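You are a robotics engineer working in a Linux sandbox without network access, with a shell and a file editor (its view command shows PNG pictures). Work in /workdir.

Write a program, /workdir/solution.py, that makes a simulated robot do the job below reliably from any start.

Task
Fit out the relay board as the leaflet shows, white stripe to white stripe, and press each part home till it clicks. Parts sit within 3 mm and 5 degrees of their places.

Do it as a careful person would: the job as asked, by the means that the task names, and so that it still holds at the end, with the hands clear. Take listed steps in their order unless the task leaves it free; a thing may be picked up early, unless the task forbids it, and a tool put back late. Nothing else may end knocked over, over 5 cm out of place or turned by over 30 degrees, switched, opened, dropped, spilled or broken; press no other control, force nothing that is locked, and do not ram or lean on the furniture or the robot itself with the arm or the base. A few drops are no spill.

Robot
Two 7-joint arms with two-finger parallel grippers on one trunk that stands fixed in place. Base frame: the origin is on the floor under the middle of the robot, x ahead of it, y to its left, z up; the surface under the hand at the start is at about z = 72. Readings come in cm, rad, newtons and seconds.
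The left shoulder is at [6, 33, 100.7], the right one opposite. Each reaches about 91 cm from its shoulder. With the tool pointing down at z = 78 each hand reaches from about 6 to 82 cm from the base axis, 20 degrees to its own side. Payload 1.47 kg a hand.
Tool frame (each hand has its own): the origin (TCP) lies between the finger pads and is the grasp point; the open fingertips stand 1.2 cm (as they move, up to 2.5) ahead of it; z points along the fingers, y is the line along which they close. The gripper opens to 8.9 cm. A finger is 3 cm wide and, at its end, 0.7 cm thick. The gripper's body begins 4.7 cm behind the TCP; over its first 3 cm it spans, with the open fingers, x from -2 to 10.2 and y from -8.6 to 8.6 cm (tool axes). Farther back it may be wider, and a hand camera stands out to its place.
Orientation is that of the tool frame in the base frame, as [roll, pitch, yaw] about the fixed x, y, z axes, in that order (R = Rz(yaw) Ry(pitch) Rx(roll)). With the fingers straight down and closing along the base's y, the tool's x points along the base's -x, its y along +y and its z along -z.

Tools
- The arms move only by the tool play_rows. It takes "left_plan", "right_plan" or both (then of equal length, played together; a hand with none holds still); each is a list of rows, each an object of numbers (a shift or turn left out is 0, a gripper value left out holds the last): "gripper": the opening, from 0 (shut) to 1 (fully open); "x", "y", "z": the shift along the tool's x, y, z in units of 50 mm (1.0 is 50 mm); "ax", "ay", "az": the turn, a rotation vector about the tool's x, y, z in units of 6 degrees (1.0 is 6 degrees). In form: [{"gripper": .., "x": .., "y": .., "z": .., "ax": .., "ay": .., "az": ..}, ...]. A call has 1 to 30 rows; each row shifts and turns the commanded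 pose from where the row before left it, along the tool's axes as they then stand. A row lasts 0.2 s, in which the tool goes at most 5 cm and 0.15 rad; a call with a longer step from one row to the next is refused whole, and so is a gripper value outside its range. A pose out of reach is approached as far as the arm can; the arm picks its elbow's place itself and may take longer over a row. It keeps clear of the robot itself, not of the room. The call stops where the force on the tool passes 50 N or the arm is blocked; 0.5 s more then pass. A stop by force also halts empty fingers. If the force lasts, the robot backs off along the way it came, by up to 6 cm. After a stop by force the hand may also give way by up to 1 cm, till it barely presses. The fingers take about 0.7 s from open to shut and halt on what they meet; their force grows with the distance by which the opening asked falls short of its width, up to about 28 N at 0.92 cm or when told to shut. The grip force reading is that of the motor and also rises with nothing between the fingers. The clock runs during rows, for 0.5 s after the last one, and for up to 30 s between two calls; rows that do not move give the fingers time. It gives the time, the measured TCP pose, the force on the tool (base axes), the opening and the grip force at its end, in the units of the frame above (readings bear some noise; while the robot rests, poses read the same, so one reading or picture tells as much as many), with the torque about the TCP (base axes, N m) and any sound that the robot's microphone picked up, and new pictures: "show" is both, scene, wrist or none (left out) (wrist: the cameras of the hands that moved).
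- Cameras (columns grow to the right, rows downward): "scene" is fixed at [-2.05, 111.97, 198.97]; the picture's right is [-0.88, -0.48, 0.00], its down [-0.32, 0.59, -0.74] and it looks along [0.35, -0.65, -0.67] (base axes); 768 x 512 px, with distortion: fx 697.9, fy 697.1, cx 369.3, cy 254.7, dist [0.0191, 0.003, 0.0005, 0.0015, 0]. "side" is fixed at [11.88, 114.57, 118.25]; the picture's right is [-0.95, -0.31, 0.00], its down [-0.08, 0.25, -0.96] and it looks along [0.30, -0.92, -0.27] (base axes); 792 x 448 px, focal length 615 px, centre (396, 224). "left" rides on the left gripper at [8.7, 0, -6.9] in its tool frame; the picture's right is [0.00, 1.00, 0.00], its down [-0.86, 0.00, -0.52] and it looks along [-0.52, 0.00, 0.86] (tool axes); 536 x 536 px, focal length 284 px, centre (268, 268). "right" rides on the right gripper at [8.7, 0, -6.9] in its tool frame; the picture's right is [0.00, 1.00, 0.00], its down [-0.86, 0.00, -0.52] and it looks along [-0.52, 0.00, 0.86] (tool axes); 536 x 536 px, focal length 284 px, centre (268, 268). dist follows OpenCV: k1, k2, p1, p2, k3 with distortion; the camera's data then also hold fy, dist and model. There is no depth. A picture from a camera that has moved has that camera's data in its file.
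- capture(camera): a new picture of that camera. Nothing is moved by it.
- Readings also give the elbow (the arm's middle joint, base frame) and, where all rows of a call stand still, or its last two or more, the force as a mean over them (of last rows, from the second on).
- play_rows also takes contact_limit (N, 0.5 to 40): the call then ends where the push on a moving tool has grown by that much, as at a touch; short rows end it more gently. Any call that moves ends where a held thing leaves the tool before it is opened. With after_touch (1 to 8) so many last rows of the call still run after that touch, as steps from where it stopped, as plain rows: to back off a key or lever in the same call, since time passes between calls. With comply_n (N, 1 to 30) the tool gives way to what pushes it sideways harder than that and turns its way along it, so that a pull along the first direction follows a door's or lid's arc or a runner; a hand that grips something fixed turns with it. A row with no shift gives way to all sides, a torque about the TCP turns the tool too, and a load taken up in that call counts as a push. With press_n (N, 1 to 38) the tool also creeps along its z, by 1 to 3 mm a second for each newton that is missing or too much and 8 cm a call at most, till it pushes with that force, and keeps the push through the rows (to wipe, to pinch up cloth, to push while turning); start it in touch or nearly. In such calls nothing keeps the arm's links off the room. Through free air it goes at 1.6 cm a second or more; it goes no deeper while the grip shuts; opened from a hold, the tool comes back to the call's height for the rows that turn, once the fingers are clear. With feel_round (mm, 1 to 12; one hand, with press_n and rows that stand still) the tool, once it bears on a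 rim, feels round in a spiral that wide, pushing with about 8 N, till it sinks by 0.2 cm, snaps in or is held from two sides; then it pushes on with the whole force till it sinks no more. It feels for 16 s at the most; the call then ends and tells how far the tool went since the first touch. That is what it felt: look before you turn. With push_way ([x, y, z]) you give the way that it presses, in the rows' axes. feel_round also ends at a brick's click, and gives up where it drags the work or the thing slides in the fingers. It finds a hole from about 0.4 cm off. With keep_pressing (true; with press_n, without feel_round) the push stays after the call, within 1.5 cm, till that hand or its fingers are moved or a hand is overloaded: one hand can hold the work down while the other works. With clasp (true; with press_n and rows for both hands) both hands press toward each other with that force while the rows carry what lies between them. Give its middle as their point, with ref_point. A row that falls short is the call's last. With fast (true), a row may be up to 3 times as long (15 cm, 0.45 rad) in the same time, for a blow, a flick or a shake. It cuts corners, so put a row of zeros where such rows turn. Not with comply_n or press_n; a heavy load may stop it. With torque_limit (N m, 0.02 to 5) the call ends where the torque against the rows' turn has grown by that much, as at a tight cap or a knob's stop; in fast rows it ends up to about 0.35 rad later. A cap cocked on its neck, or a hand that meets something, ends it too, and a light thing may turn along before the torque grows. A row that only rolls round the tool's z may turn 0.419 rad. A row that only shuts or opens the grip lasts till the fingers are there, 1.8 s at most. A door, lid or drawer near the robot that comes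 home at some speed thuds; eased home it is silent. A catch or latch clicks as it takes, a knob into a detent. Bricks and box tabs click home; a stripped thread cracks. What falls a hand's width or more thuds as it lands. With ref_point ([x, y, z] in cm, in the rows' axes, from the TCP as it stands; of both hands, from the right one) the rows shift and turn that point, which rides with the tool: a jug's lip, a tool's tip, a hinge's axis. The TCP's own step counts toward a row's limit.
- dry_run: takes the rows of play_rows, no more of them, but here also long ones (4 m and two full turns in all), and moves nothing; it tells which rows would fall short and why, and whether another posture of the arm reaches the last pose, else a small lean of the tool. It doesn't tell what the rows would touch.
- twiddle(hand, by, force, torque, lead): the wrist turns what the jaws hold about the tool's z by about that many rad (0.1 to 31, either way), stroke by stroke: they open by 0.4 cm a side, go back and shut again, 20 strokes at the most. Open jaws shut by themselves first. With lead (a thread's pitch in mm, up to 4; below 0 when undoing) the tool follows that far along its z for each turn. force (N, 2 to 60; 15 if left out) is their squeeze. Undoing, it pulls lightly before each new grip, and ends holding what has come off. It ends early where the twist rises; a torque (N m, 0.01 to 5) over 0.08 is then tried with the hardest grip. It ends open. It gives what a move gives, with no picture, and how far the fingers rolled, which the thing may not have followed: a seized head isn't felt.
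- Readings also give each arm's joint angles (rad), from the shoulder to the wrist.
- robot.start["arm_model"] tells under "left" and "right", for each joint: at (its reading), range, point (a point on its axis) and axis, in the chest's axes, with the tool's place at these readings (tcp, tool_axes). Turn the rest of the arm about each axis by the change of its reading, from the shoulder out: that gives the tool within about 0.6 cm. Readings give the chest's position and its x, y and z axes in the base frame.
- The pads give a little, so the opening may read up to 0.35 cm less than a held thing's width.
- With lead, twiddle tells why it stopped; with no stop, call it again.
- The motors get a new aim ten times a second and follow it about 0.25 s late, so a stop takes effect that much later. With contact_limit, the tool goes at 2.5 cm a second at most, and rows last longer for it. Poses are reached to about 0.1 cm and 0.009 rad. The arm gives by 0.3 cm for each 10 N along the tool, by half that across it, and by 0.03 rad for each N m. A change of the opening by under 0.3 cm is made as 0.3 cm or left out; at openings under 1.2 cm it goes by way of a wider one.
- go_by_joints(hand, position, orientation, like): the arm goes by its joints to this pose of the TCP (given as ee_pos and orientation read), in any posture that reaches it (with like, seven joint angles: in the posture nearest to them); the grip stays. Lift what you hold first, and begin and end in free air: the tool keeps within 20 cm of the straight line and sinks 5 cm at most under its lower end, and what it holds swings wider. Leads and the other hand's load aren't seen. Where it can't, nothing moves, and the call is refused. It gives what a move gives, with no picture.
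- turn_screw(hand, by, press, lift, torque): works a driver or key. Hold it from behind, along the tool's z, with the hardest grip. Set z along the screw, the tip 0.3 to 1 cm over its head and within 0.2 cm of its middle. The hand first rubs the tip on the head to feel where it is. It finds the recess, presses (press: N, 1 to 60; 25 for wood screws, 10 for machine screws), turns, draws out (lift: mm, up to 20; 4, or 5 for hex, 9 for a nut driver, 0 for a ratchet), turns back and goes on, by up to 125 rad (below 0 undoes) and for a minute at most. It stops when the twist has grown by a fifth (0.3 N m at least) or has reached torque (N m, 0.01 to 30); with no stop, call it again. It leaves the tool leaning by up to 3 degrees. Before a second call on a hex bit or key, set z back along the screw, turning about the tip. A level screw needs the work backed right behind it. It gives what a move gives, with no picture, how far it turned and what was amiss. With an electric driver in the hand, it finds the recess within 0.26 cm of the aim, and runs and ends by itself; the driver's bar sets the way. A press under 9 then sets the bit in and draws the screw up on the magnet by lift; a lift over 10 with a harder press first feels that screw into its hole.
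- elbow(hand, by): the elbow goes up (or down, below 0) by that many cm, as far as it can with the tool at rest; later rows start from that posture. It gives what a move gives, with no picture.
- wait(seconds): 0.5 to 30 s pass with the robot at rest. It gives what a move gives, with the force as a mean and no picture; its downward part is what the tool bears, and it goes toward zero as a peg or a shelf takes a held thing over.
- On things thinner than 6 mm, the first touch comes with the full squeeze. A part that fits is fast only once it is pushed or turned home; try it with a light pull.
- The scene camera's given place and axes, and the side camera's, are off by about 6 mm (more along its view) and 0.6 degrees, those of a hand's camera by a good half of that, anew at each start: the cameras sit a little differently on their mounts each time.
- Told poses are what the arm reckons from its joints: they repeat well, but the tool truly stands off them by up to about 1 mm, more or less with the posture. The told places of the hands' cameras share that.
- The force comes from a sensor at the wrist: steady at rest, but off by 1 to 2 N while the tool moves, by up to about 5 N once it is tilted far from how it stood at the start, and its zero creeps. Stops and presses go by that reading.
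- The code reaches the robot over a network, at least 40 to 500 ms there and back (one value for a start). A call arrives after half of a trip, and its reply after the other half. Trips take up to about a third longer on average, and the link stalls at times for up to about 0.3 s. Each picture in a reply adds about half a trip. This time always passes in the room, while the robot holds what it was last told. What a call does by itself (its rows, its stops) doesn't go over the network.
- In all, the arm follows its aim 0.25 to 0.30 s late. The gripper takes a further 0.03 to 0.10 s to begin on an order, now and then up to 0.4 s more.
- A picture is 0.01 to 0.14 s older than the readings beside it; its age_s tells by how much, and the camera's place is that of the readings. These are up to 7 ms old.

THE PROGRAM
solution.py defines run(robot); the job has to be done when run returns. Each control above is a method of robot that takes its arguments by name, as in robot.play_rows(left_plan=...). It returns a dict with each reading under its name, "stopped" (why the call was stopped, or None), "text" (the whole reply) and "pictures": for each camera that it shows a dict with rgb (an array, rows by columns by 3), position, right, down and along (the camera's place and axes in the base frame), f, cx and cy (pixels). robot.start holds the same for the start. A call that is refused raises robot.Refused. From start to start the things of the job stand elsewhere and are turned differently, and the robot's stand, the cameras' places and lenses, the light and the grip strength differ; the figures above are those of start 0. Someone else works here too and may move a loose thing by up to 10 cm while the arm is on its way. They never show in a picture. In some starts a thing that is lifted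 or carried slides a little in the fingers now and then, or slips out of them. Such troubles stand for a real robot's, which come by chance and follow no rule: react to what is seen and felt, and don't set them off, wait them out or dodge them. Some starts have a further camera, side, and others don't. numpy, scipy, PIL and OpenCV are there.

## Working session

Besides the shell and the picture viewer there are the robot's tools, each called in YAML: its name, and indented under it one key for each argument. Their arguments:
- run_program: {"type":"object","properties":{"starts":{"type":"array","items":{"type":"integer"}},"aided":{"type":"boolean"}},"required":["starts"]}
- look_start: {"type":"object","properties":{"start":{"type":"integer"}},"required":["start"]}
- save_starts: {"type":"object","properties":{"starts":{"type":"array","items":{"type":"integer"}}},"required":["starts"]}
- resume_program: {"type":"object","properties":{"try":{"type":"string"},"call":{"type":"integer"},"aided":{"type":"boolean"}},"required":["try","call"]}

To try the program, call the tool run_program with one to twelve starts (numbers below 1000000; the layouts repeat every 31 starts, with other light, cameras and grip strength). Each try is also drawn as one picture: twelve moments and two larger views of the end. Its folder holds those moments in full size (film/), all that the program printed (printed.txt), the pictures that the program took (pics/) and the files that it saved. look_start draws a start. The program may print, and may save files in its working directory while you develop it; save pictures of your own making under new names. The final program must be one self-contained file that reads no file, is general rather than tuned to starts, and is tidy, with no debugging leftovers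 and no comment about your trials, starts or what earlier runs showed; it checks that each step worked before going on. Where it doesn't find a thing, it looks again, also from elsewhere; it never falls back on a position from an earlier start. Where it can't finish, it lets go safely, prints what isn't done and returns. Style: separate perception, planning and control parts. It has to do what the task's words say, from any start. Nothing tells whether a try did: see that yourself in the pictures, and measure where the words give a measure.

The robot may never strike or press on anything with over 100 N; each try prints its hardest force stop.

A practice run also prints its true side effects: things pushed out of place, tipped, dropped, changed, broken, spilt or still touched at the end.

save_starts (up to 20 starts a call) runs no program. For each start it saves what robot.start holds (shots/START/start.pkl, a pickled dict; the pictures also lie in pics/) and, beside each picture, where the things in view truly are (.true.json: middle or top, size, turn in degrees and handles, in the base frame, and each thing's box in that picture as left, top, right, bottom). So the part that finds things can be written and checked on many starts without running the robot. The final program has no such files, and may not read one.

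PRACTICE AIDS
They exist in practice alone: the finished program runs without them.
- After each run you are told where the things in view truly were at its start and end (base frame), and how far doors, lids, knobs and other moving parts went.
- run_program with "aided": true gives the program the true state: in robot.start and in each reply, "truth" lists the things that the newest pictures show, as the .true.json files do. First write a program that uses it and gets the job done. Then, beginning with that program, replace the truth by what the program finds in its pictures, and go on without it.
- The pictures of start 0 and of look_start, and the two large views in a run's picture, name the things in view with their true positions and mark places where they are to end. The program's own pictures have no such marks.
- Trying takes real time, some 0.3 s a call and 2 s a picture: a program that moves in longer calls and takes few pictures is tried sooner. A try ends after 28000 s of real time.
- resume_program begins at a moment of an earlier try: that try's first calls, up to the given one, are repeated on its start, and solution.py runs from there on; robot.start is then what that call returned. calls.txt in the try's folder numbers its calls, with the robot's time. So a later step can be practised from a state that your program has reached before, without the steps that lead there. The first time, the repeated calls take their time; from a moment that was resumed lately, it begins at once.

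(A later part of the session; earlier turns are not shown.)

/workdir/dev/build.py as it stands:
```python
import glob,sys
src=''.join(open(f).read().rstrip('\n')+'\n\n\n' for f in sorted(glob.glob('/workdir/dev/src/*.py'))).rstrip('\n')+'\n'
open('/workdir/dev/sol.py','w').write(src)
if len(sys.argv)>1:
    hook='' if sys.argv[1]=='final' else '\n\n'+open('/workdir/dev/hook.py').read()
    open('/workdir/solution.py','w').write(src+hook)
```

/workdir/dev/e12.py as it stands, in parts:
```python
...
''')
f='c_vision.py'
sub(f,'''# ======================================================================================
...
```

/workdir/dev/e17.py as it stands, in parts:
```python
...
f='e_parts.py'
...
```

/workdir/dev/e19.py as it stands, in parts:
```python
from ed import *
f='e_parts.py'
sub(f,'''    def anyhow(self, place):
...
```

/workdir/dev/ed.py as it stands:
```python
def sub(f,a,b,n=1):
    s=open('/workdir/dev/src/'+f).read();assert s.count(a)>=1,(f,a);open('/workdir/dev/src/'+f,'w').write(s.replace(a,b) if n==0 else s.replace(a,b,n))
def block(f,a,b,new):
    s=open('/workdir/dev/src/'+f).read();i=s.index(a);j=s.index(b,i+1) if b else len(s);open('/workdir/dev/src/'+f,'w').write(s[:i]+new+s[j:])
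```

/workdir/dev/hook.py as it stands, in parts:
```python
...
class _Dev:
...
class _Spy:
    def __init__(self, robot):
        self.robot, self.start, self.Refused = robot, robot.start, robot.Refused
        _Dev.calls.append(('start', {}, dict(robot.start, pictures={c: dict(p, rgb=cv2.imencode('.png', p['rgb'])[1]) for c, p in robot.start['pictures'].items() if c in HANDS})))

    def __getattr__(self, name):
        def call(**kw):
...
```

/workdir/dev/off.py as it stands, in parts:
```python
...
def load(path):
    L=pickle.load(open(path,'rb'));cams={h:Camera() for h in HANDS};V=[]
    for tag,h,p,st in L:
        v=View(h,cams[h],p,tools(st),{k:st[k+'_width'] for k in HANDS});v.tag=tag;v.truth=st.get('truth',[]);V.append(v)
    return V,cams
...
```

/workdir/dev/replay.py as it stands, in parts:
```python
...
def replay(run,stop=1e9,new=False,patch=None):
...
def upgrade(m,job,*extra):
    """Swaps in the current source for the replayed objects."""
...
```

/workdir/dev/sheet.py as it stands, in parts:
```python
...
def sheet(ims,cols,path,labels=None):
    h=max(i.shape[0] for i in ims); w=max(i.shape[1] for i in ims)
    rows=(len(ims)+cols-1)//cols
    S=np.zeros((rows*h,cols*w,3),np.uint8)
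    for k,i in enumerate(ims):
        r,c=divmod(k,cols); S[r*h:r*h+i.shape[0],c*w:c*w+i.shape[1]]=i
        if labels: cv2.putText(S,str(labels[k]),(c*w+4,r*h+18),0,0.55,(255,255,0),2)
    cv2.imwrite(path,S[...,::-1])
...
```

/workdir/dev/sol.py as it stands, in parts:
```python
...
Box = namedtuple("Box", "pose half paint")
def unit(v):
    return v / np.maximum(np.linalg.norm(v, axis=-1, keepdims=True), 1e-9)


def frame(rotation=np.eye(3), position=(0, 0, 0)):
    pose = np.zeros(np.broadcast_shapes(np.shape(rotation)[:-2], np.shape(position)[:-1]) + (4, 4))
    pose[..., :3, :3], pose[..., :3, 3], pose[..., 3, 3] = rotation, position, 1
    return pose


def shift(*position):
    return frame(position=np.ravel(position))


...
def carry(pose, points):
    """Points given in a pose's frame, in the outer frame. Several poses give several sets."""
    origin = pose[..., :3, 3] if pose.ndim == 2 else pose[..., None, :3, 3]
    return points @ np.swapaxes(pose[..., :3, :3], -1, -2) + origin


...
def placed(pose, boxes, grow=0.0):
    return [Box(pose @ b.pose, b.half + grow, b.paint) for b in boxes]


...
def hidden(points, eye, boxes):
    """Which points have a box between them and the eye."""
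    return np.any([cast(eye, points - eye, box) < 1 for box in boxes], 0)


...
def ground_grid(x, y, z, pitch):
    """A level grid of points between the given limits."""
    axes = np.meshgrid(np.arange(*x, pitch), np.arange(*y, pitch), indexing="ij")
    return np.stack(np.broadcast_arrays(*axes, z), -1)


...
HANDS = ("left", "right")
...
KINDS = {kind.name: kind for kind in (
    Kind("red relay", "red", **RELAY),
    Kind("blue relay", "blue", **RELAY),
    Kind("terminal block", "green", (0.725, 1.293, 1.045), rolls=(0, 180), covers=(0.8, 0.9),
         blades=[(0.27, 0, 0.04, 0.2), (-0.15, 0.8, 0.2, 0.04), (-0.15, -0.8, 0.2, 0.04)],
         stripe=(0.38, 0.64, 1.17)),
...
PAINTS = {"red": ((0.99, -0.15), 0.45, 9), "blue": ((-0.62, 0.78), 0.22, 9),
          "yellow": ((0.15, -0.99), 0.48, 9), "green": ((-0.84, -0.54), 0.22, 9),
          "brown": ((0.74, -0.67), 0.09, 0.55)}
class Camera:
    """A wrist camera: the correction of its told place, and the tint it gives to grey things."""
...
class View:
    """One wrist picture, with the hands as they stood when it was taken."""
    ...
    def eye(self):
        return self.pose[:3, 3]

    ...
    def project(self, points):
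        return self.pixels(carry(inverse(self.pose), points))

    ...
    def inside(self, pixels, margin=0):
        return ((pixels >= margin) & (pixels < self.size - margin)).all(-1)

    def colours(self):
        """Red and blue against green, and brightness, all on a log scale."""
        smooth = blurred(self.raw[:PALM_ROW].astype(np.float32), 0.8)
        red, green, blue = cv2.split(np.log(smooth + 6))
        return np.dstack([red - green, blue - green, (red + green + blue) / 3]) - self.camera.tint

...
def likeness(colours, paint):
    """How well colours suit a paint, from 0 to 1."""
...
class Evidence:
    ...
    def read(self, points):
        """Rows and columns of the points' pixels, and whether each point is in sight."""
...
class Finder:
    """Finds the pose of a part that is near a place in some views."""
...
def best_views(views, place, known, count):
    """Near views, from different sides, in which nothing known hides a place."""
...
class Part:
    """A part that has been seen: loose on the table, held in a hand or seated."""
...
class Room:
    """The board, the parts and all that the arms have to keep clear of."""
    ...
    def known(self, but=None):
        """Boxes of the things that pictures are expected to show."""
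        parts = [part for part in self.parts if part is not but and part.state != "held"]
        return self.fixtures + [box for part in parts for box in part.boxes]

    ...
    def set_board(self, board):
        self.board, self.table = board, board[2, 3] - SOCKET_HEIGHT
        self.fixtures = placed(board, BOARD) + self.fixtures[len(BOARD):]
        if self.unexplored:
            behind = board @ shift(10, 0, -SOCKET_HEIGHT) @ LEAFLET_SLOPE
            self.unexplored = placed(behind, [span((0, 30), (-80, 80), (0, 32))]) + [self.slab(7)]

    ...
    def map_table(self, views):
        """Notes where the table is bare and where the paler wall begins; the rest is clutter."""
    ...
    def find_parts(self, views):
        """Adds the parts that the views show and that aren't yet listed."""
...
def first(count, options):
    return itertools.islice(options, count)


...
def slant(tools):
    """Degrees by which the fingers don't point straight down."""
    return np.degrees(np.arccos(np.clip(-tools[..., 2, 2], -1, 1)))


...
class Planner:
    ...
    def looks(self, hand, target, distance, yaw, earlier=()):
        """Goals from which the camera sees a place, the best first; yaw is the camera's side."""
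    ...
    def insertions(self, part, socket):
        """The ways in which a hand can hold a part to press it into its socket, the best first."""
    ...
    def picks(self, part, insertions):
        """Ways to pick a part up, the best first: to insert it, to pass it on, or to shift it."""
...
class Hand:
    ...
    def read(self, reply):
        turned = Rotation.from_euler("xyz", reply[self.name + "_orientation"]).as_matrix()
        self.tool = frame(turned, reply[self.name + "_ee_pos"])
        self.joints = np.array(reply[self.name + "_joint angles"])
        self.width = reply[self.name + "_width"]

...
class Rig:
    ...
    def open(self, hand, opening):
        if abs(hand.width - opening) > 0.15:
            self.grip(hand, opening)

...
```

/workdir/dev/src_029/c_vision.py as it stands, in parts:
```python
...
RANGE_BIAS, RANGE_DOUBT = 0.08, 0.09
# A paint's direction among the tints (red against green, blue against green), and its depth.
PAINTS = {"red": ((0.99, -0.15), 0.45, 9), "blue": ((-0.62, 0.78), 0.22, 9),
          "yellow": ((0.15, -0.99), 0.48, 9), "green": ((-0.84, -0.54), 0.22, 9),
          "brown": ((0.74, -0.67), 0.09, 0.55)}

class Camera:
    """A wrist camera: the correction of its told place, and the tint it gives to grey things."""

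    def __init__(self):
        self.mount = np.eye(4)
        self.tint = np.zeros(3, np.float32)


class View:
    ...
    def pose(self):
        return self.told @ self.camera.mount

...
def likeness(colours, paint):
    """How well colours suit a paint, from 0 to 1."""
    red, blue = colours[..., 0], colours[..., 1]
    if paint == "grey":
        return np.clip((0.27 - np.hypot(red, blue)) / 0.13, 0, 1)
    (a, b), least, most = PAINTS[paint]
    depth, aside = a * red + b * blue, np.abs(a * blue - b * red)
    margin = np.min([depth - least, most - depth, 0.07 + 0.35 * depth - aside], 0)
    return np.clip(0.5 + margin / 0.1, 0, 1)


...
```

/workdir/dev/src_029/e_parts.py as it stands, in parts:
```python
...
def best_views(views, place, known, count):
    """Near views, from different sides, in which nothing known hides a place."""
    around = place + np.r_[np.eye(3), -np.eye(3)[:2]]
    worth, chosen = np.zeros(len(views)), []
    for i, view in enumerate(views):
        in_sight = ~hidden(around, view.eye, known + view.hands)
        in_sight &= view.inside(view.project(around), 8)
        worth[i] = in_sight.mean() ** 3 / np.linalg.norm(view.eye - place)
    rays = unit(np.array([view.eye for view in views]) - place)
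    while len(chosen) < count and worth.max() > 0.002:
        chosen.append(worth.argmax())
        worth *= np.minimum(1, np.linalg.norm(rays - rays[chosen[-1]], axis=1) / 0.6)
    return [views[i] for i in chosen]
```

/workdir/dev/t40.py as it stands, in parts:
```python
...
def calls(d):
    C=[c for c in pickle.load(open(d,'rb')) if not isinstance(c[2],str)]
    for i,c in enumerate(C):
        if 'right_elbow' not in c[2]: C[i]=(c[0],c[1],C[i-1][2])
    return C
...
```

```bash
cd /workdir/dev; cat > surv.py <<'E'
import sys,glob,os,pickle,types,numpy as np,cv2
np.set_printoptions(precision=2,suppress=True,linewidth=200)
def module(src='src'):
    m=types.ModuleType('m');sys.modules['m']=m
    exec(''.join(open(f).read()+'\n' for f in sorted(glob.glob('/workdir/dev/'+src+'/*.py'))),m.__dict__);return m
RUNS=sorted(os.path.basename(f)[:-4] for f in glob.glob('/workdir/dev/surveys/*.pkl'))
TN={'red relay':'red relay','blue relay':'blue relay','terminal block':'terminal block','yellow fuse':'fuse','large capacitor':'capacitor'}
class Rec:
    def __init__(s,m,run):
        s.m=m;s.S=pickle.load(open('/workdir/dev/surveys/%s.pkl'%run,'rb'))
        s.C=[c for c in pickle.load(open('/workdir/runs/%s/calls.pkl'%run,'rb')) if not isinstance(c[2],str)]
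        s.cams={}
        for h,(mo,ti) in s.S['cams'].items(): c=s.cams[h]=m.Camera();c.mount,c.tint=mo,ti
        s.shots=[i for i,c in enumerate(s.C) if c[0]=='capture']
    def view(s,i):
        m=s.m;name,kw,r=s.C[i];h=kw['camera'];p=dict(r['pictures'][h]);p['rgb']=cv2.imdecode(p['rgb'],1)
        j=i
        while 'left_ee_pos' not in s.C[j][2]: j-=1
        q=s.C[j][2]
        tools={a:m.frame(m.Rotation.from_euler('xyz',q[a+'_orientation']).as_matrix(),q[a+'_ee_pos']) for a in m.HANDS}
        v=m.View(h,s.cams[h],p,tools,{a:q[a+'_width'] for a in m.HANDS});v.truth=r.get('truth',[]);v.call=i;return v
    def room(s):
        m=s.m;room=m.Room(np.random.default_rng(0));room.set_board(s.S['board']);room.fixtures=[m.Box(*b) for b in s.S['fixtures']];room.unexplored=[];return room
E
cat > t48.py <<'E'
from surv import *
m=module();out=[]
for run in RUNS:
    R=Rec(m,run);room=R.room()
    for i in R.S['calls']:
        v=R.view(i);c=v.colours()
        for t in v.truth:
            if t['name'] not in TN: continue
            k=m.KINDS[TN[t['name']]];a=np.radians(t['yaw']);P=np.array(t['centre'])+0.55*np.array([np.cos(a),np.sin(a),0])
            p=v.project(P)
            if not v.inside(p,14) or m.hidden(P+np.r_[np.eye(3),-np.eye(3)[:2]],v.eye,room.fixtures+v.hands).any(): continue
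            x,y=p.round().astype(int);r=max(1,int(v.focal/np.linalg.norm(v.eye-P)*0.5))
            w=c[y-r:y+r+1,x-r:x+r+1].reshape(-1,3)
            out.append((run,i,k.name,np.median(w,0),np.median(v.raw[y-r:y+r+1,x-r:x+r+1].reshape(-1,3),0)))
        g=m.ground_grid((36,50),(-35,25),72,3.0).reshape(-1,3)+[0,room.board[1,3],0];g=g[~m.hidden(g,v.eye,m.placed(np.eye(4),v.hands,1))]
        g=g[[all(np.linalg.norm(q[:2]-np.array(t['centre'])[:2])>5 for t in v.truth) for q in g]] if len(g) else g
        for x,y in v.project(g)[v.inside(v.project(g),5)].round().astype(int)[::3]: out.append((run,i,'table',c[y,x],v.raw[y,x]))
pickle.dump(out,open('col2.pkl','wb'))
E
time python t48.py; cat > t49.py <<'E'
import pickle,numpy as np,cv2
from surv import *
m=module()
O=pickle.load(open('col2.pkl','rb'))
S=330;N=1100;im=np.full((N,N,3),255,np.uint8)
def px(r,b): return int(450+r*S),int(480-b*S)
yy,xx=np.mgrid[:N,:N];C=np.dstack([(xx-450)/S,(480-yy)/S,xx*0])
for p in ('red','blue','yellow','green','brown'):
    cs,_=cv2.findContours(np.uint8(m.likeness(C,p)>0.5),cv2.RETR_LIST,cv2.CHAIN_APPROX_NONE);cv2.drawContours(im,cs,-1,(120,120,120),1)
col={'table':(60,90,140),'fuse':(0,170,220),'red relay':(0,0,255),'blue relay':(255,0,0),'terminal block':(0,160,0),'capacitor':(0,0,0)}
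for n in col:
    for run,i,k,c,raw in O:
        if k==n: cv2.circle(im,px(*c[:2]),1 if n=='table' else 2,col[k],-1)
cv2.line(im,px(-1.5,0),px(2,0),(0,0,0));cv2.line(im,px(0,-2),px(0,1.5),(0,0,0))
cv2.imwrite('a.png',im)
for k,p in (('fuse','yellow'),('red relay','red'),('blue relay','blue'),('terminal block','green')):
    per={}
    for run,i,kk,c,raw in O:
        if kk==k: per.setdefault(run,[]).append(m.likeness(c,p))
    w=sorted((np.mean(v),r,len(v)) for r,v in per.items())[:6];print(k,[(r[4:],round(float(a),2),n) for a,r,n in w])
E
python t49.py
```

```text
bash: 30553 Killed                     python t48.py

real	3m48.548s
user	0m14.398s
sys	1m27.499s
Traceback (most recent call last):
  File "/workdir/dev/t49.py", line 4, in <module>
    O=pickle.load(open('col2.pkl','rb'))
                  ~~~~^^^^^^^^^^^^^^^^^
FileNotFoundError: [Errno 2] No such file or directory: 'col2.pkl'
```

View /workdir/dev/a.png

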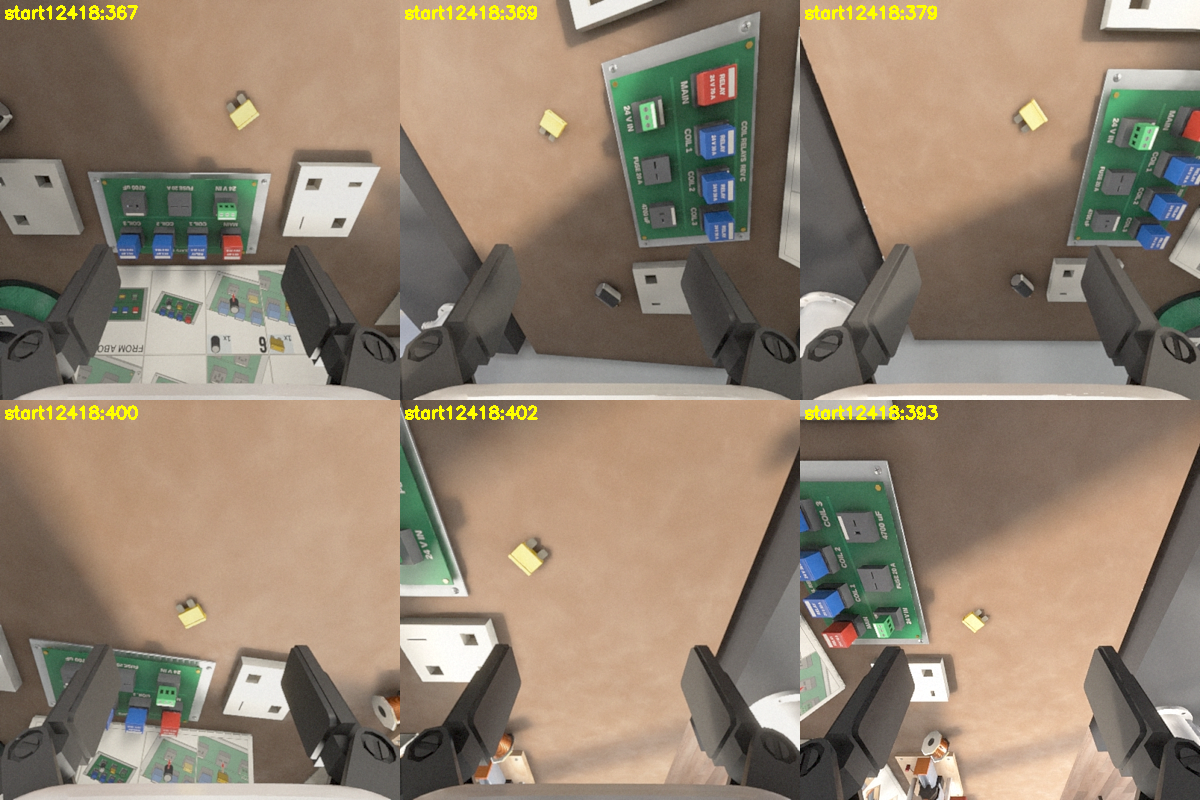

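```bash
cd /workdir/dev; sed -i 's/c\[y,x\],v.raw\[y,x\]/c[y,x].copy(),v.raw[y,x].copy()/' t48.py; time python t48.py;  python t49.py
```

```text
fuse [('start6202', 0.33, 4), ('start3114', 0.43, 7), ('start6202', 0.45, 4), ('start83', 0.46, 6), ('start14', 0.5, 8), ('start33', 0.5, 4)]
red relay [('start48', 0.56, 5), ('start6224', 0.6, 10), ('start65', 0.63, 9), ('start31017', 0.73, 5), ('start29', 0.75, 4), ('start24', 0.8, 10)]
blue relay [('start1067', 0.6, 18), ('start31020', 0.67, 30), ('start51', 0.68, 34), ('start38', 0.72, 33), ('start31007', 0.73, 33), ('start3069', 0.73, 15)]
terminal block [('start31016', 0.9, 6), ('start31016', 0.92, 6), ('start46', 0.94, 8), ('start16', 0.95, 5), ('start31015', 0.96, 8), ('start14', 1.0, 5)]
real	0m30.601s
user	0m27.672s
sys	0m2.477s
```

View /workdir/dev/a.png

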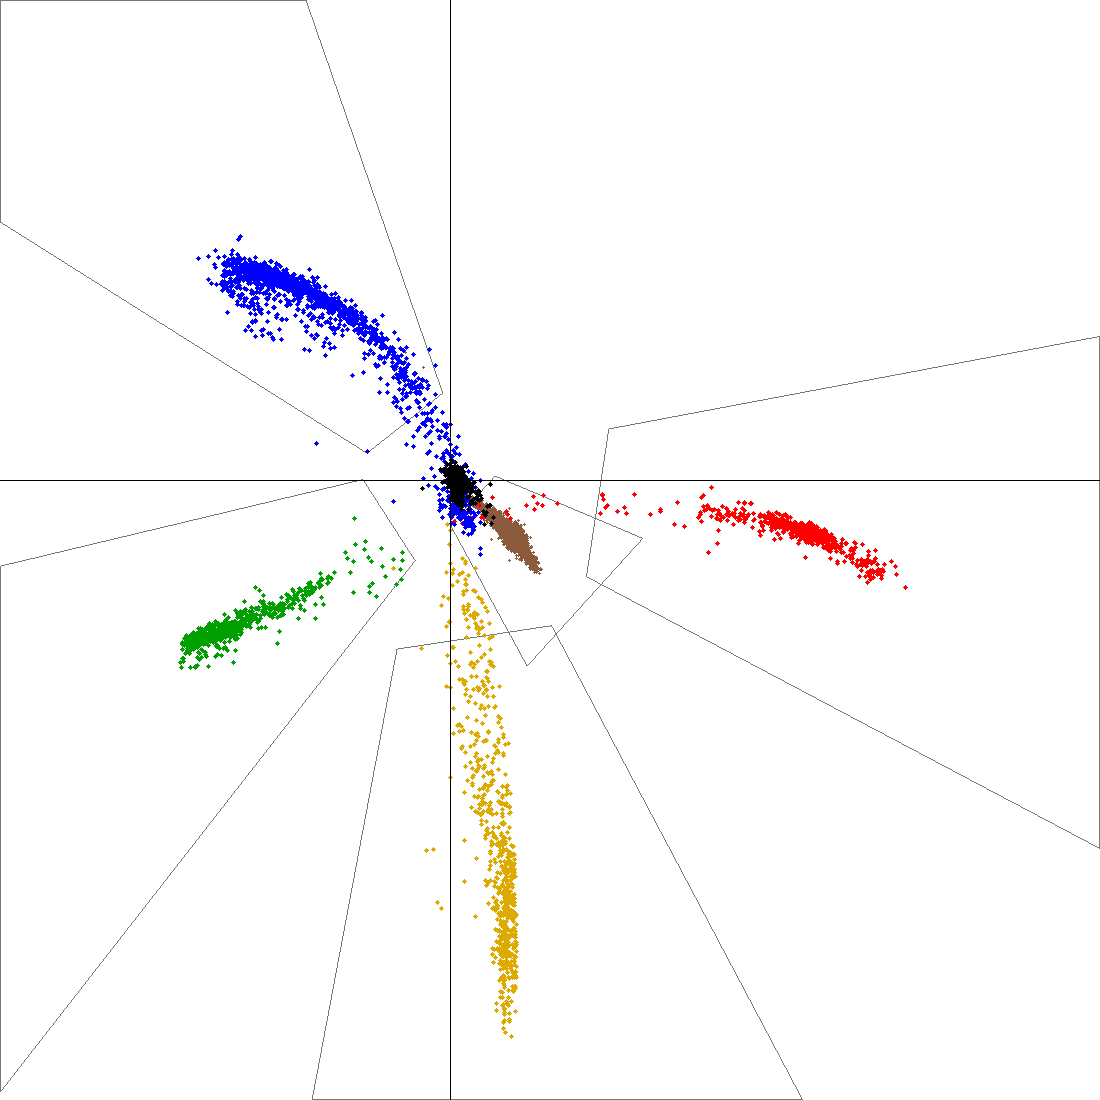

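```bash
cd /workdir/dev; cat > t50.py <<'E'
"""t50.py k n variant: finds the parts in the cached surveys."""
from surv import *
m=module();k,n=map(int,sys.argv[1:3])
if len(sys.argv)>3: m.PAINTS['yellow']=eval(sys.argv[3])
for run in RUNS[k::n]:
    R=Rec(m,run);room=R.room();V=[R.view(i) for i in R.S['calls']];room.map_table(V)
    T={}
    for v in V:
        for t in v.truth:
            if t['name'] in TN: T[(t['name'],*np.round(np.array(t['centre'])/1.5))]=t
    log=[];f=m.Finder.anyhow
    def g(self,*a):
        s=f(self,*a);log.append((self.kind.name,s));return s
    m.Finder.anyhow=g;room.find_parts(V);m.Finder.anyhow=f
    out=[]
    for p in room.parts:
        c=m.carry(p.pose,np.array([0,0,-.55]));e=min(np.linalg.norm(c-t['centre']) for t in T.values() if TN[t['name']]==p.kind.name)
        if e>0.4 or p.kind.name=='fuse': out.append('%s err %.2f'%(p.kind.name,e))
    fs=[s for n_,s in log if n_=='fuse']
    print(run,len(room.parts),out,['%.2f/%.2f'%(s.support,s.merit) for s in fs],flush=True)
E
export OMP_NUM_THREADS=1 OPENBLAS_NUM_THREADS=1; (python t50.py 0 1 > /tmp/d0.txt 2>&1 &  python t50.py 0 1 "((0.0,-1.0),0.24,9)" > /tmp/d1.txt 2>&1; wait); paste /tmp/d0.txt <(cut -d' ' -f2- /tmp/d1.txt) | tr -d "'[]"
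```

```text
Still running in the background as job /tmp/bash_jobs.1000/9b549fe26187 (pid 30714).
```

```bash
cat /tmp/bash_jobs.1000/9b549fe26187/stdout | sed 's/_start/:/; s/fuse err //g'
```

```text
020:14 6  0.74/0.87, 0.41/-0.01, 0.27/0.01	7 0.10 0.74/2.28
020:16 7 0.10 0.80/2.51	7 0.10 0.80/2.52
020:18 7 0.11 0.69/1.66	7 0.07 0.64/2.00
020:19 7 0.09 0.82/2.46	7 0.09 0.82/2.47
020:22 7 0.03 0.80/2.54	7 0.03 0.80/2.56
020:4 7 0.05 0.73/2.12	7 0.05 0.73/2.34
021:23 7 0.12 0.77/1.70	7 0.12 0.77/2.28
021:24 7 0.12 0.84/2.51	7 0.12 0.84/2.57
021:25 7 0.17 0.78/2.22	7 0.17 0.78/2.27
021:26 7 0.11 0.78/2.33	7 0.11 0.78/2.39
021:27 7 0.08 0.76/1.79	7 0.08 0.76/2.43
021:28 7 0.06 0.79/2.07	7 0.06 0.79/2.43
021:29 7 0.07 0.77/2.37	7 0.07 0.77/2.42
021:30 7 0.16 0.79/2.05	7 0.16 0.79/2.56
022:31 7 0.13 0.82/2.66	7 0.13 0.82/2.68
022:33 7 0.09 0.85/2.09	7 0.09 0.85/2.62
022:38 7 0.15 0.75/2.19	7 0.15 0.75/2.26
022:40 7 0.08 0.73/2.00	7 0.08 0.73/2.18
022:43 7 0.06 0.77/2.38	7 0.06 0.77/2.41
022:44 7 0.18 0.82/2.21	7 0.18 0.82/2.26
022:46 7 0.08 0.75/1.73	7 0.10 0.77/2.35
022:48 7 0.12 0.79/1.91	7 0.13 0.79/1.91
022:51 7 0.06 0.79/2.39	7 0.06 0.79/2.41
023:62 7 0.07 0.78/2.63	7 0.07 0.78/2.67
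023:63 7 0.08 0.76/2.09	7 0.08 0.76/2.18
023:65 7 0.16 0.74/2.15	7 0.20 0.75/2.33
023:66 7 0.08 0.82/2.12	7 0.08 0.82/2.47
023:80 7 0.18 0.78/2.36	7 0.18 0.78/2.46
023:83 7 0.09 0.81/1.89	7 0.06 0.82/2.47
024:1067 6 0.05 0.83/1.91	6 0.05 0.83/2.35
024:2068 7 0.09 0.73/2.26	7 0.09 0.73/2.26
024:3069 7 0.30 0.80/2.53	7 0.30 0.80/2.55
024:4070 7 0.04 0.80/2.20	7 0.04 0.80/2.27
024:5071 7 0.10 0.84/2.24	7 0.10 0.84/2.31
024:6072 7 0.07 0.79/2.43	7 0.07 0.79/2.50
024:7073 7 0.06 0.76/2.41	7 0.06 0.76/2.44
024:8074 7 0.09 0.74/2.21	7 0.09 0.74/2.34
025:3105 7 0.09 0.79/2.54	7 0.09 0.79/2.58
025:3106 7 0.04 0.82/2.50	7 0.04 0.82/2.56
025:3107 7 0.11 0.76/2.31	7 0.11 0.76/2.39
025:3108 7 0.07 0.78/2.08	7 0.07 0.78/2.50
025:3110 7 0.06 0.78/2.33	7 0.06 0.78/2.37
025:3111 7 0.08 0.77/2.38	7 0.08 0.77/2.40
025:3112 7 0.04 0.71/2.33	7 0.04 0.71/2.37
025:3114 6  0.72/0.79, 0.37/0.14, 0.20/-0.05, 0.11/-0.23	7 0.16 0.72/2.21
026:31007 7 0.12 0.80/2.30	7 0.12 0.80/2.35
026:31008 7 0.04 0.72/2.24	7 0.04 0.72/2.43
026:31012 7 0.05 0.71/2.37	7 0.05 0.71/2.40
026:31015 7 0.13 0.81/1.71	7 0.13 0.81/2.37
026:31016 7 0.14 0.74/2.32	7 0.14 0.74/2.33
026:31017 7 0.06 0.72/2.37	7 0.06 0.72/2.41
026:31019 7 0.10 0.69/1.87	7 0.10 0.69/1.88
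026:31020 7 0.17 0.77/2.33	7 0.17 0.77/2.36
027:6202 7 0.07 0.82/1.90	7 0.07 0.82/2.54
027:6209 7 0.06 0.85/2.31	7 0.06 0.85/2.42
027:6210 7 0.08 0.79/2.33	7 0.08 0.79/2.39
027:6213 7 0.06 0.75/1.85	7 0.06 0.75/2.30
027:6222 7 0.12 0.80/2.16	7 0.10 0.81/2.56
027:6224 7 0.20 0.83/1.78	7 0.20 0.83/1.98
028:6202 7 0.06 0.82/1.95	7 0.06 0.82/2.55
028:6205 7 0.18 0.82/2.52	7 0.18 0.82/2.52
028:6216 7 0.12 0.75/2.51	7 0.12 0.75/2.52
028:6219 7 0.07 0.78/2.50	7 0.07 0.78/2.50
028:6227 7 0.13 0.76/2.41	7 0.13 0.76/2.48
028:6230 7 0.19 0.80/2.10	7 0.19 0.80/2.58
029:22 7 0.06 0.81/2.55	7 0.06 0.81/2.57
029:31016 7 0.15 0.73/2.30	7 0.15 0.73/2.32
029:6219 7 0.12 0.78/2.49	7 0.12 0.78/2.50
029:9301 7 0.07 0.70/1.90	7 0.07 0.70/1.96
029:9304 7 0.06 0.75/1.73	7 0.06 0.75/2.25
029:9309 7 0.15 0.80/1.70	7 0.15 0.80/2.32
029:9323 7 0.12 0.82/2.47	7 0.13 0.81/2.48
029:9330 7 0.06 0.66/1.91	7 0.06 0.66/2.17
030:12401 7 0.08 0.67/2.07	7 0.08 0.67/2.13
030:12406 7 0.11 0.79/2.42	7 0.11 0.79/2.47
030:12412 6 0.11 0.82/2.37	6 0.11 0.82/2.39
030:12418 7 0.04 0.77/2.33	7 0.04 0.77/2.39
030:12427 7 0.04 0.73/2.31	7 0.04 0.73/2.45
```

```bash
cd /workdir/dev; python - <<'E'
from ed import *
sub('c_vision.py','"yellow": ((0.15, -0.99), 0.48, 9)','"yellow": ((0.0, -1.0), 0.24, 9)')
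E
cat > t51.py <<'E'
from surv import *
from sheet import sheet
m=module();ims=[];lab=[]
for run in sys.argv[1:]:
    R=Rec(m,run);room=R.room();V=[R.view(i) for i in R.S['calls']];room.map_table(V)
    T={}
    for v in V:
        for t in v.truth:
            if t['name'] in TN: T[(t['name'],*np.round(np.array(t['centre'])/1.5))]=t
    f=m.Finder.anyhow
    def g(self,*a):
        s=f(self,*a);print('  ',self.kind.name,len(self.views),a[0],s.pose[:3,3],'%.2f %.2f'%(s.support,s.merit),s.convincing);return s
    m.Finder.anyhow=g;room.find_parts(V);m.Finder.anyhow=f
    for t in T.values():
        P=np.array(t['centre'])
        if min(np.linalg.norm(p.place-P) for p in room.parts)>1.2:
            print(run,'MISSED',t['name'],P,t['tilt'],[v.call for v in m.best_views(V,P,room.known(),3)])
            for v in V:
                p=v.project(P)
                if v.inside(p,0):
                    M=np.array([[2.5,0,100-2.5*p[0]],[0,2.5,100-2.5*p[1]]]);ims.append(cv2.warpAffine(v.raw,M,(200,200),flags=cv2.INTER_CUBIC));lab.append('%s:%d'%(run[9:],v.call))
sheet(ims,6,'a.png',lab)
E
python t51.py 024_start1067 030_start12412
```

```text
   red relay 3 [ 44.   -27.5   74.94] [ 43.9  -27.76  73.36] 0.74 2.14 True
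   blue relay 3 [ 69.   -34.5   74.94] [ 69.28 -34.57  73.42] 0.73 2.31 True
   blue relay 3 [ 67.5  -32.5   74.94] [ 69.29 -34.56  73.43] 0.80 1.65 True
   blue relay 3 [44.5  20.5  73.64] [45.21 21.6  73.31] 0.75 0.32 False
   blue relay 3 [ 70.5  -36.5   73.64] [ 69.32 -34.55  73.43] 0.74 1.72 True
   blue relay 3 [67.   19.   73.64] [67.72 18.18 73.37] 0.73 1.83 True
   blue relay 3 [ 66.5  -30.    76.34] [ 67.25 -32.43  76.78] 0.22 -0.27 False
   blue relay 3 [45.5  18.   74.94] [44.72 21.41 74.14] 0.27 0.06 False
   terminal block 3 [40.    7.   73.03] [40.06  7.19 72.7 ] 0.72 1.85 True
   fuse 3 [73.5  3.  72.7] [73.51  2.92 72.54] 0.83 2.35 True
   capacitor 3 [47.5  -7.   73.79] [47.18 -6.87 73.33] 0.72 1.42 True
024_start1067 MISSED blue relay [44.7 21.9 73.4] 90 [16, 14, 12]
   red relay 3 [ 70.   -16.    73.64] [ 69.53 -15.34  73.81] 0.69 2.25 True
   blue relay 3 [56.5   3.5  73.64] [56.51  3.13 73.3 ] 0.68 2.08 True
   blue relay 3 [43.5   5.5  73.64] [43.59  5.69 73.3 ] 0.77 2.46 True
   blue relay 3 [43.   19.   74.94] [42.73 19.39 73.38] 0.80 2.16 True
   terminal block 3 [50.   19.   73.03] [50.22 18.65 72.78] 0.73 2.19 True
   fuse 3 [50.5 13.  72.7] [50.76 12.94 72.54] 0.82 2.39 True
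   capacitor 3 [50.   -7.   73.79] [50.19 -7.2  73.53] 0.46 0.66 False
   capacitor 2 [62.   40.5  73.79] [62.52 40.5  74.68] 0.38 0.46 False
   capacitor 2 [25.   -6.5  75.09] [23.55 -6.42 74.77] 0.23 0.29 False
   capacitor 2 [82.5  43.5  75.09] [82.86 45.36 75.01] 0.37 0.40 False
   capacitor 2 [26.   -9.5  76.49] [25.6  -8.87 75.88] 0.33 0.37 False
030_start12412 MISSED large capacitor [50.1 -6.7 73.5] 90 [25, 37, 8]
```

View /workdir/dev/a.png

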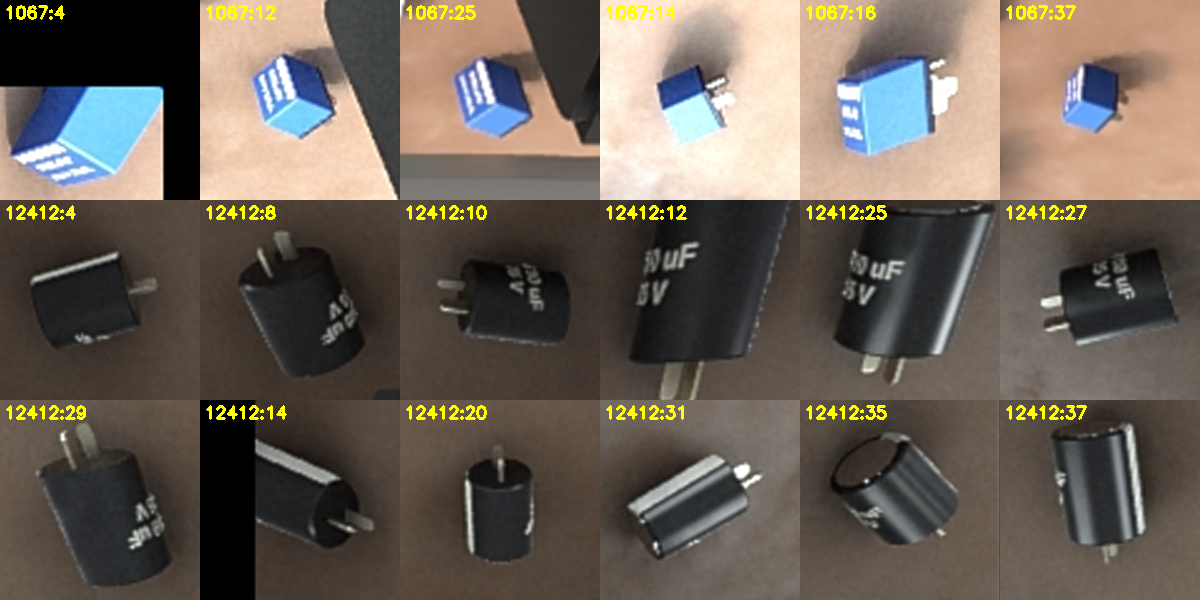

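```bash
cd /workdir/dev; cat > t52.py <<'E'
from surv import *
m=module()
# every face of every loose coloured part, by the fitted pose
out=[]
for run in RUNS:
    R=Rec(m,run);room=R.room()
    for i in R.S['calls']:
        v=R.view(i);c=v.colours()
        for t in v.truth:
            if t['name'] not in TN or t['tilt']<80 or t['centre'][2]>73.45 or 'cap' in t['name']: continue
            k=m.KINDS[TN[t['name']]];a=np.radians(t['yaw']);P=np.array(t['centre'])+0.65*np.array([np.cos(a),np.sin(a),0]);P[2]+=P[2]-72
            p=v.project(P)
            if not v.inside(p,14) or m.hidden(P+np.r_[np.eye(3),-np.eye(3)[:2]],v.eye,room.fixtures+v.hands).any(): continue
            x,y=p.round().astype(int);r=max(1,int(v.focal/np.linalg.norm(v.eye-P)*0.3))
            out.append((run,i,k.name,np.median(c[y-r:y+r+1,x-r:x+r+1].reshape(-1,3),0),np.median(v.raw[y-r:y+r+1,x-r:x+r+1].reshape(-1,3),0)))
        g=m.carry(room.board,m.ground_grid((-6.8,7.5),(-11,11),-1.55,1.1).reshape(-1,3));g=g[~m.hidden(g,v.eye,m.placed(np.eye(4),v.hands+room.fixtures[2:],0.3))]
        for x,y in v.project(g)[v.inside(v.project(g),5)].round().astype(int)[::9]: out.append((run,i,'capacitor',c[y,x].copy(),v.raw[y,x].copy()))
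out+=[o for o in pickle.load(open('col2.pkl','rb')) if o[2]=='table']
pickle.dump(out,open('col3.pkl','wb'))
E
python t52.py; sed "s/col2/col3/; s/for n in col:/for n in ['capacitor']+list(col)[:-1]:/; s/n=='table' else/n in('table','capacitor') else/" t49.py > t53.py; python t53.py
```

```text
fuse [('start31019', 0.75, 4), ('start6224', 0.8, 5), ('start9304', 0.83, 7), ('start9330', 0.86, 7), ('start31015', 0.89, 8), ('start3114', 0.89, 7)]
red relay [('start6216', 0.71, 6), ('start31016', 0.83, 6), ('start31016', 0.83, 6), ('start16', 0.87, 6), ('start14', 1.0, 6), ('start19', 1.0, 7)]
blue relay [('start1067', 0.63, 17), ('start38', 0.87, 5), ('start26', 0.9, 12), ('start31007', 0.9, 5), ('start25', 0.93, 10), ('start3110', 0.94, 17)]
terminal block [('start14', 1.0, 4), ('start16', 1.0, 5), ('start18', 1.0, 13), ('start19', 1.0, 15), ('start22', 1.0, 9), ('start4', 1.0, 4)]
```

View /workdir/dev/a.png

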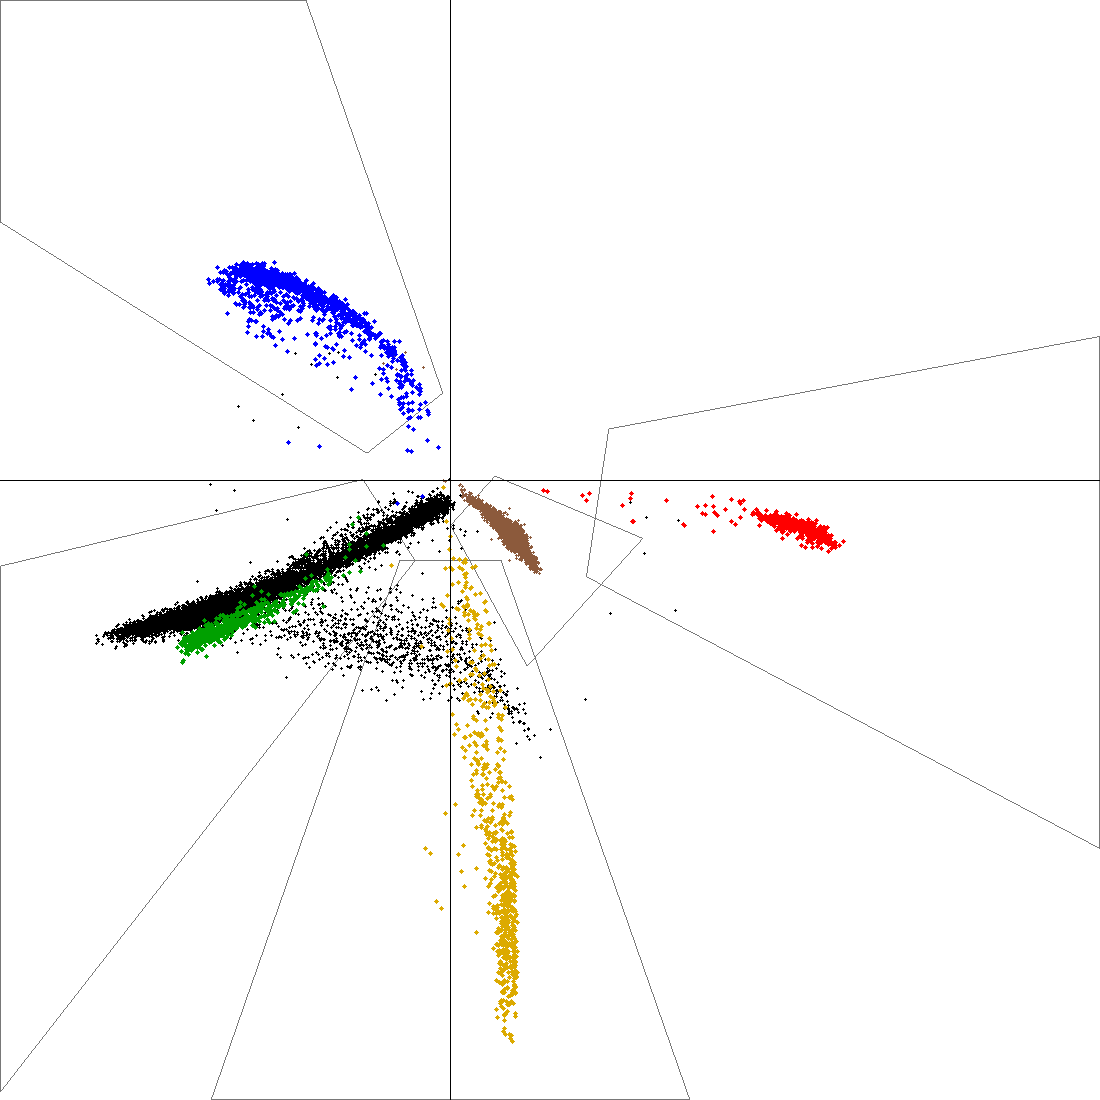

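```bash
cd /workdir/dev; python - <<'E'
from ed import *
block('c_vision.py',"# A paint's direction","\n\nclass Camera",'''# A paint is a wedge among the tints (red against green, blue against green): its direction, its
# least and most depth, and its flare. Strong light pales yellow and turns blue towards cyan.
PAINTS = {"red": ((0.99, -0.15), 0.45, 9, 0.35), "blue": ((-0.72, 0.69), 0.2, 9, 0.55),
          "yellow": ((0.0, -1.0), 0.24, 9, 0.35), "green": ((-0.84, -0.54), 0.22, 9, 0.35),
          "brown": ((0.74, -0.67), 0.09, 0.55, 0.35)}
''')
sub('c_vision.py','(a, b), least, most = PAINTS','(a, b), least, most, flare = PAINTS')
sub('c_vision.py','0.07 + 0.35 * depth','0.07 + flare * depth')
E
python t51.py 024_start1067 2>&1 | head -12
for k in "red relay" "blue relay" "terminal block" fuse capacitor; do echo "$k: $(grep -h "SETBACK attempt the $k slipped" ../runs/0[23]*/log.txt | wc -l)"; done; grep  "SETBACK attempt the capacitor slipped" ../runs/0[123]*/log.txt | cut -c9-140; grep -B3 -h "SETBACK attempt the .* slipped" ../runs/02[0-69]*/log.txt | grep SETBACK | grep -v attempt | awk '{print $5}' | sort | uniq -c
```

```text
   red relay 3 [ 44.   -27.5   74.94] [ 43.9  -27.76  73.36] 0.74 2.14 True
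   blue relay 3 [ 69.   -34.5   74.94] [ 69.28 -34.57  73.42] 0.73 2.32 True
   blue relay 3 [44.5  21.   73.64] [45.21 21.6  73.31] 0.75 1.47 True
   blue relay 3 [ 67.5  -32.5   74.94] [ 69.29 -34.58  73.42] 0.78 1.63 True
   blue relay 3 [ 70.5  -36.5   73.64] [ 69.33 -34.55  73.41] 0.74 1.71 True
   blue relay 3 [67.   19.   73.64] [67.72 18.18 73.37] 0.73 1.89 True
   terminal block 3 [40.    7.   73.03] [40.06  7.18 72.7 ] 0.75 1.91 True
   fuse 3 [73.5  3.  72.7] [73.51  2.92 72.54] 0.83 2.35 True
   capacitor 3 [47.5  -7.   73.79] [47.18 -6.87 73.33] 0.72 1.42 True
Traceback (most recent call last):
  File "/workdir/dev/t51.py", line 22, in <module>
    sheet(ims,6,'a.png',lab)
red relay: 5
blue relay: 8
terminal block: 4
fuse: 5
capacitor: 7
024_start3069/log.txt:246  564.7   < SETBACK attempt the capacitor slipped out of the right hand
024_start3069/log.txt:274  621.0   < SETBACK attempt the capacitor slipped out of the left hand
026_start31015/log.txt:252  574.9   < SETBACK attempt the capacitor slipped out of the right hand
029_start22/log.txt:266  605.6   < SETBACK attempt the capacitor slipped out of the right hand
029_start22/log.txt:295  669.4   < SETBACK attempt the capacitor slipped out of the right hand
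029_start22/log.txt:328  753.4   < SETBACK attempt the capacitor slipped out of the left hand
030_start12418/log.txt:493 1078.7   < SETBACK attempt the capacitor slipped out of the right hand
      5 insert
      6 pass_on
      7 pick
      6 present
      1 set_down
```

```bash
cd /workdir/dev; python - <<'E'
from ed import *
sub('e_parts.py','''    rays = unit(np.array([view.eye for view in views]) - place)
    while len(chosen) < count and worth.max() > 0.002:''','''    rays = unit(np.reshape([view.eye for view in views], (-1, 3)) - place)
    while len(chosen) < count and worth.max(initial=0) > 0.002:''')
E
cat > t54.py <<'E'
from replay import *
import time
m,fr=replay('030_start12418',527)
job=fr['attempt']['self'];part=fr['attempt']['part'];upgrade(m,job)
np.set_printoptions(precision=2,suppress=True)
room,P=job.room,job.planner
print(room.wall,part.pose)
for h in job.hands: g=P.rests[h];h.tool=h.aim=g.tool;h.joints=g.joints
ins=P.insertions(part,'4700 uF')
for dy in (0,0.5,1,2,3,4,6,8):
    p=m.Part(part.kind,m.shift(0,dy,0)@part.pose);room.parts=[q for q in room.parts if q.kind is not part.kind]+[p]
    t=time.time();pk=next(P.picks(p,ins),None)
    print(dy,len(list(m.first(5,P.looks(job.hands[1],p.place,18,0)))),pk and (pk.purpose,m.slant(pk.goal.tool),pk.grasp.width,pk.goal.cost),'%.1f'%(time.time()-t))
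E
python t54.py 2>&1 | tail -14
```

```text
4700 uF: chaos drop at [56. -9. 85.]
4700 uF: the capacitor slipped out of the right hand
-49.0 [[  0.    -0.01  -1.    44.03]
 [  0.33   0.94  -0.01 -48.43]
 [  0.94  -0.33   0.01  73.54]
 [  0.     0.     0.     1.  ]]
0 0 ('shift', np.float64(29.999999999999964), np.float64(4.0), np.float64(0.8793143697768657)) 3.2
0.5 0 ('shift', np.float64(29.999999999999964), np.float64(4.0), np.float64(0.8857933852579266)) 3.2
1 0 ('shift', np.float64(29.999999999999964), np.float64(4.0), np.float64(0.8651311459466372)) 3.2
2 0 ('shift', np.float64(29.999999999999964), np.float64(5.1), np.float64(0.8774453020815715)) 3.3
3 1 ('pass', np.float64(29.776029376290435), np.float64(2.98), np.float64(0.8330143627807255)) 0.3
4 1 ('pass', np.float64(20.132435690963472), np.float64(2.98), np.float64(0.027777777777777776)) 0.3
6 5 ('pass', np.float64(10.822589196405168), np.float64(2.98), np.float64(0.027777777777777776)) 0.3
8 5 ('pass', np.float64(0.6342291638034462), np.float64(2.98), np.float64(0.12724515764728617)) 0.4
```

```bash
cd /workdir/dev; python build.py dev; awk 'length>100' sol.py; sed -n 524,530p ../runs/030_start12418/calls.txt | cut -c1-160
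```

```text
524 1154.7 s go_by_joints
525 1154.8 s capture
526 1160.9 s go_by_joints
527 1161.1 s capture
528 1174.0 s go_by_joints
529 1176.1 s go_by_joints
530 1212.6 s go_by_joints
```

resume_program:
  try: "030_start12418"
  call: 529
  aided: true

```text
start 12418: the program ran to its end; ended at 1176 s after 0 calls; force stops 0; side effects: none; picture: runs/031_start12418/film.png
truly, at the start (base frame, cm): red relay middle [59.8, -15.3, 73.8], turned -123.0 degrees; blue relay middle [40.1, 11.7, 73.4], turned 132.0 degrees; blue relay middle [46.5, 4.5, 73.4], turned -175.0 degrees; blue relay middle [62.9, -35.6, 73.4], turned 154.0 degrees; terminal block middle [48.0, -5.7, 72.7], turned -145.0 degrees; yellow fuse middle [60.4, 10.6, 73.0], turned -177.0 degrees; large capacitor middle [46.2, -25.5, 73.5], turned -53.0 degrees; right parts holder middle [58.0, -24.5, 72.8], turned -90.0 degrees; left parts holder middle [58.0, 20.5, 72.8], turned -90.0 degrees
truly, at the end (base frame, cm): red relay middle [64.5, 6.1, 75.5], turned -90.0 degrees; blue relay middle [64.5, 0.7, 75.5], turned -90.0 degrees; blue relay middle [64.5, -4.7, 75.5], turned -90.0 degrees; blue relay middle [64.5, -10.1, 75.5], turned -90.0 degrees; terminal block middle [57.9, 4.8, 75.2], turned -90.0 degrees; yellow fuse middle [44.9, 6.1, 72.5], turned -50.0 degrees; large capacitor middle [44.6, -48.5, 73.5], turned -91.0 degrees; new coil middle [56.5, 42.5, 74.5], turned -65.0 degrees; right parts holder middle [58.0, -24.5, 72.8], turned -90.0 degrees; left parts holder middle [58.0, 20.5, 72.8], turned -90.0 degrees; star knob middle [56.2, 65.0, 80.3], turned -90.0 degrees; coil clamp middle [61.5, 65.0, 79.9], turned -90.0 degrees
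CRASH Traceback (most recent call last):
  File "solution.py", line 2501, in run
    _run(_Spy(robot))
    ~~~~^^^^^^^^^^^^^
  File "solution.py", line 2348, in run
    job = Job(robot)
  File "solution.py", line 1930, in __init__
    self.start_views = [self.rig.picture(hand, robot.start) for hand in self.hands]
                        ~~~~~~~~~~~~~~~~^^^^^^^^^^^^^^^^^^^
  File "solution.py", line 1842, in picture
    picture = (reply or self.robot.capture(camera=hand.name))["pictures"][hand.name]
              ~~~~~~~~~~~~~~~~~~~~~~~~~~~~~~~~~~~~~~~~~~~~~~~~~~~~~~~~~~~^^^^^^^^^^^
KeyError: 'left'
```

```bash
cd /workdir/dev; python - <<'E'
s=open('hook.py').read()
s=s.replace("""        self.robot, self.start, self.Refused = robot, robot.start, robot.Refused
        _Dev.calls.append(('start', {}, dict(robot.start, pictures={c: dict(p, rgb=cv2.imencode('.png', p['rgb'])[1]) for c, p in robot.start['pictures'].items() if c in HANDS})))""","""        self.robot, self.start, self.Refused = robot, robot.start, robot.Refused
        if 'left' not in self.start['pictures']:
            self.start = dict(self.start, pictures={h: robot.capture(camera=h)['pictures'][h] for h in HANDS})
        _Dev.calls.append(('start', {}, dict(self.start, pictures={c: dict(p, rgb=cv2.imencode('.png', p['rgb'])[1]) for c, p in self.start['pictures'].items() if c in HANDS})))""")
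open('hook.py','w').write(s)
E
python build.py dev
```

```text
(no output)
```

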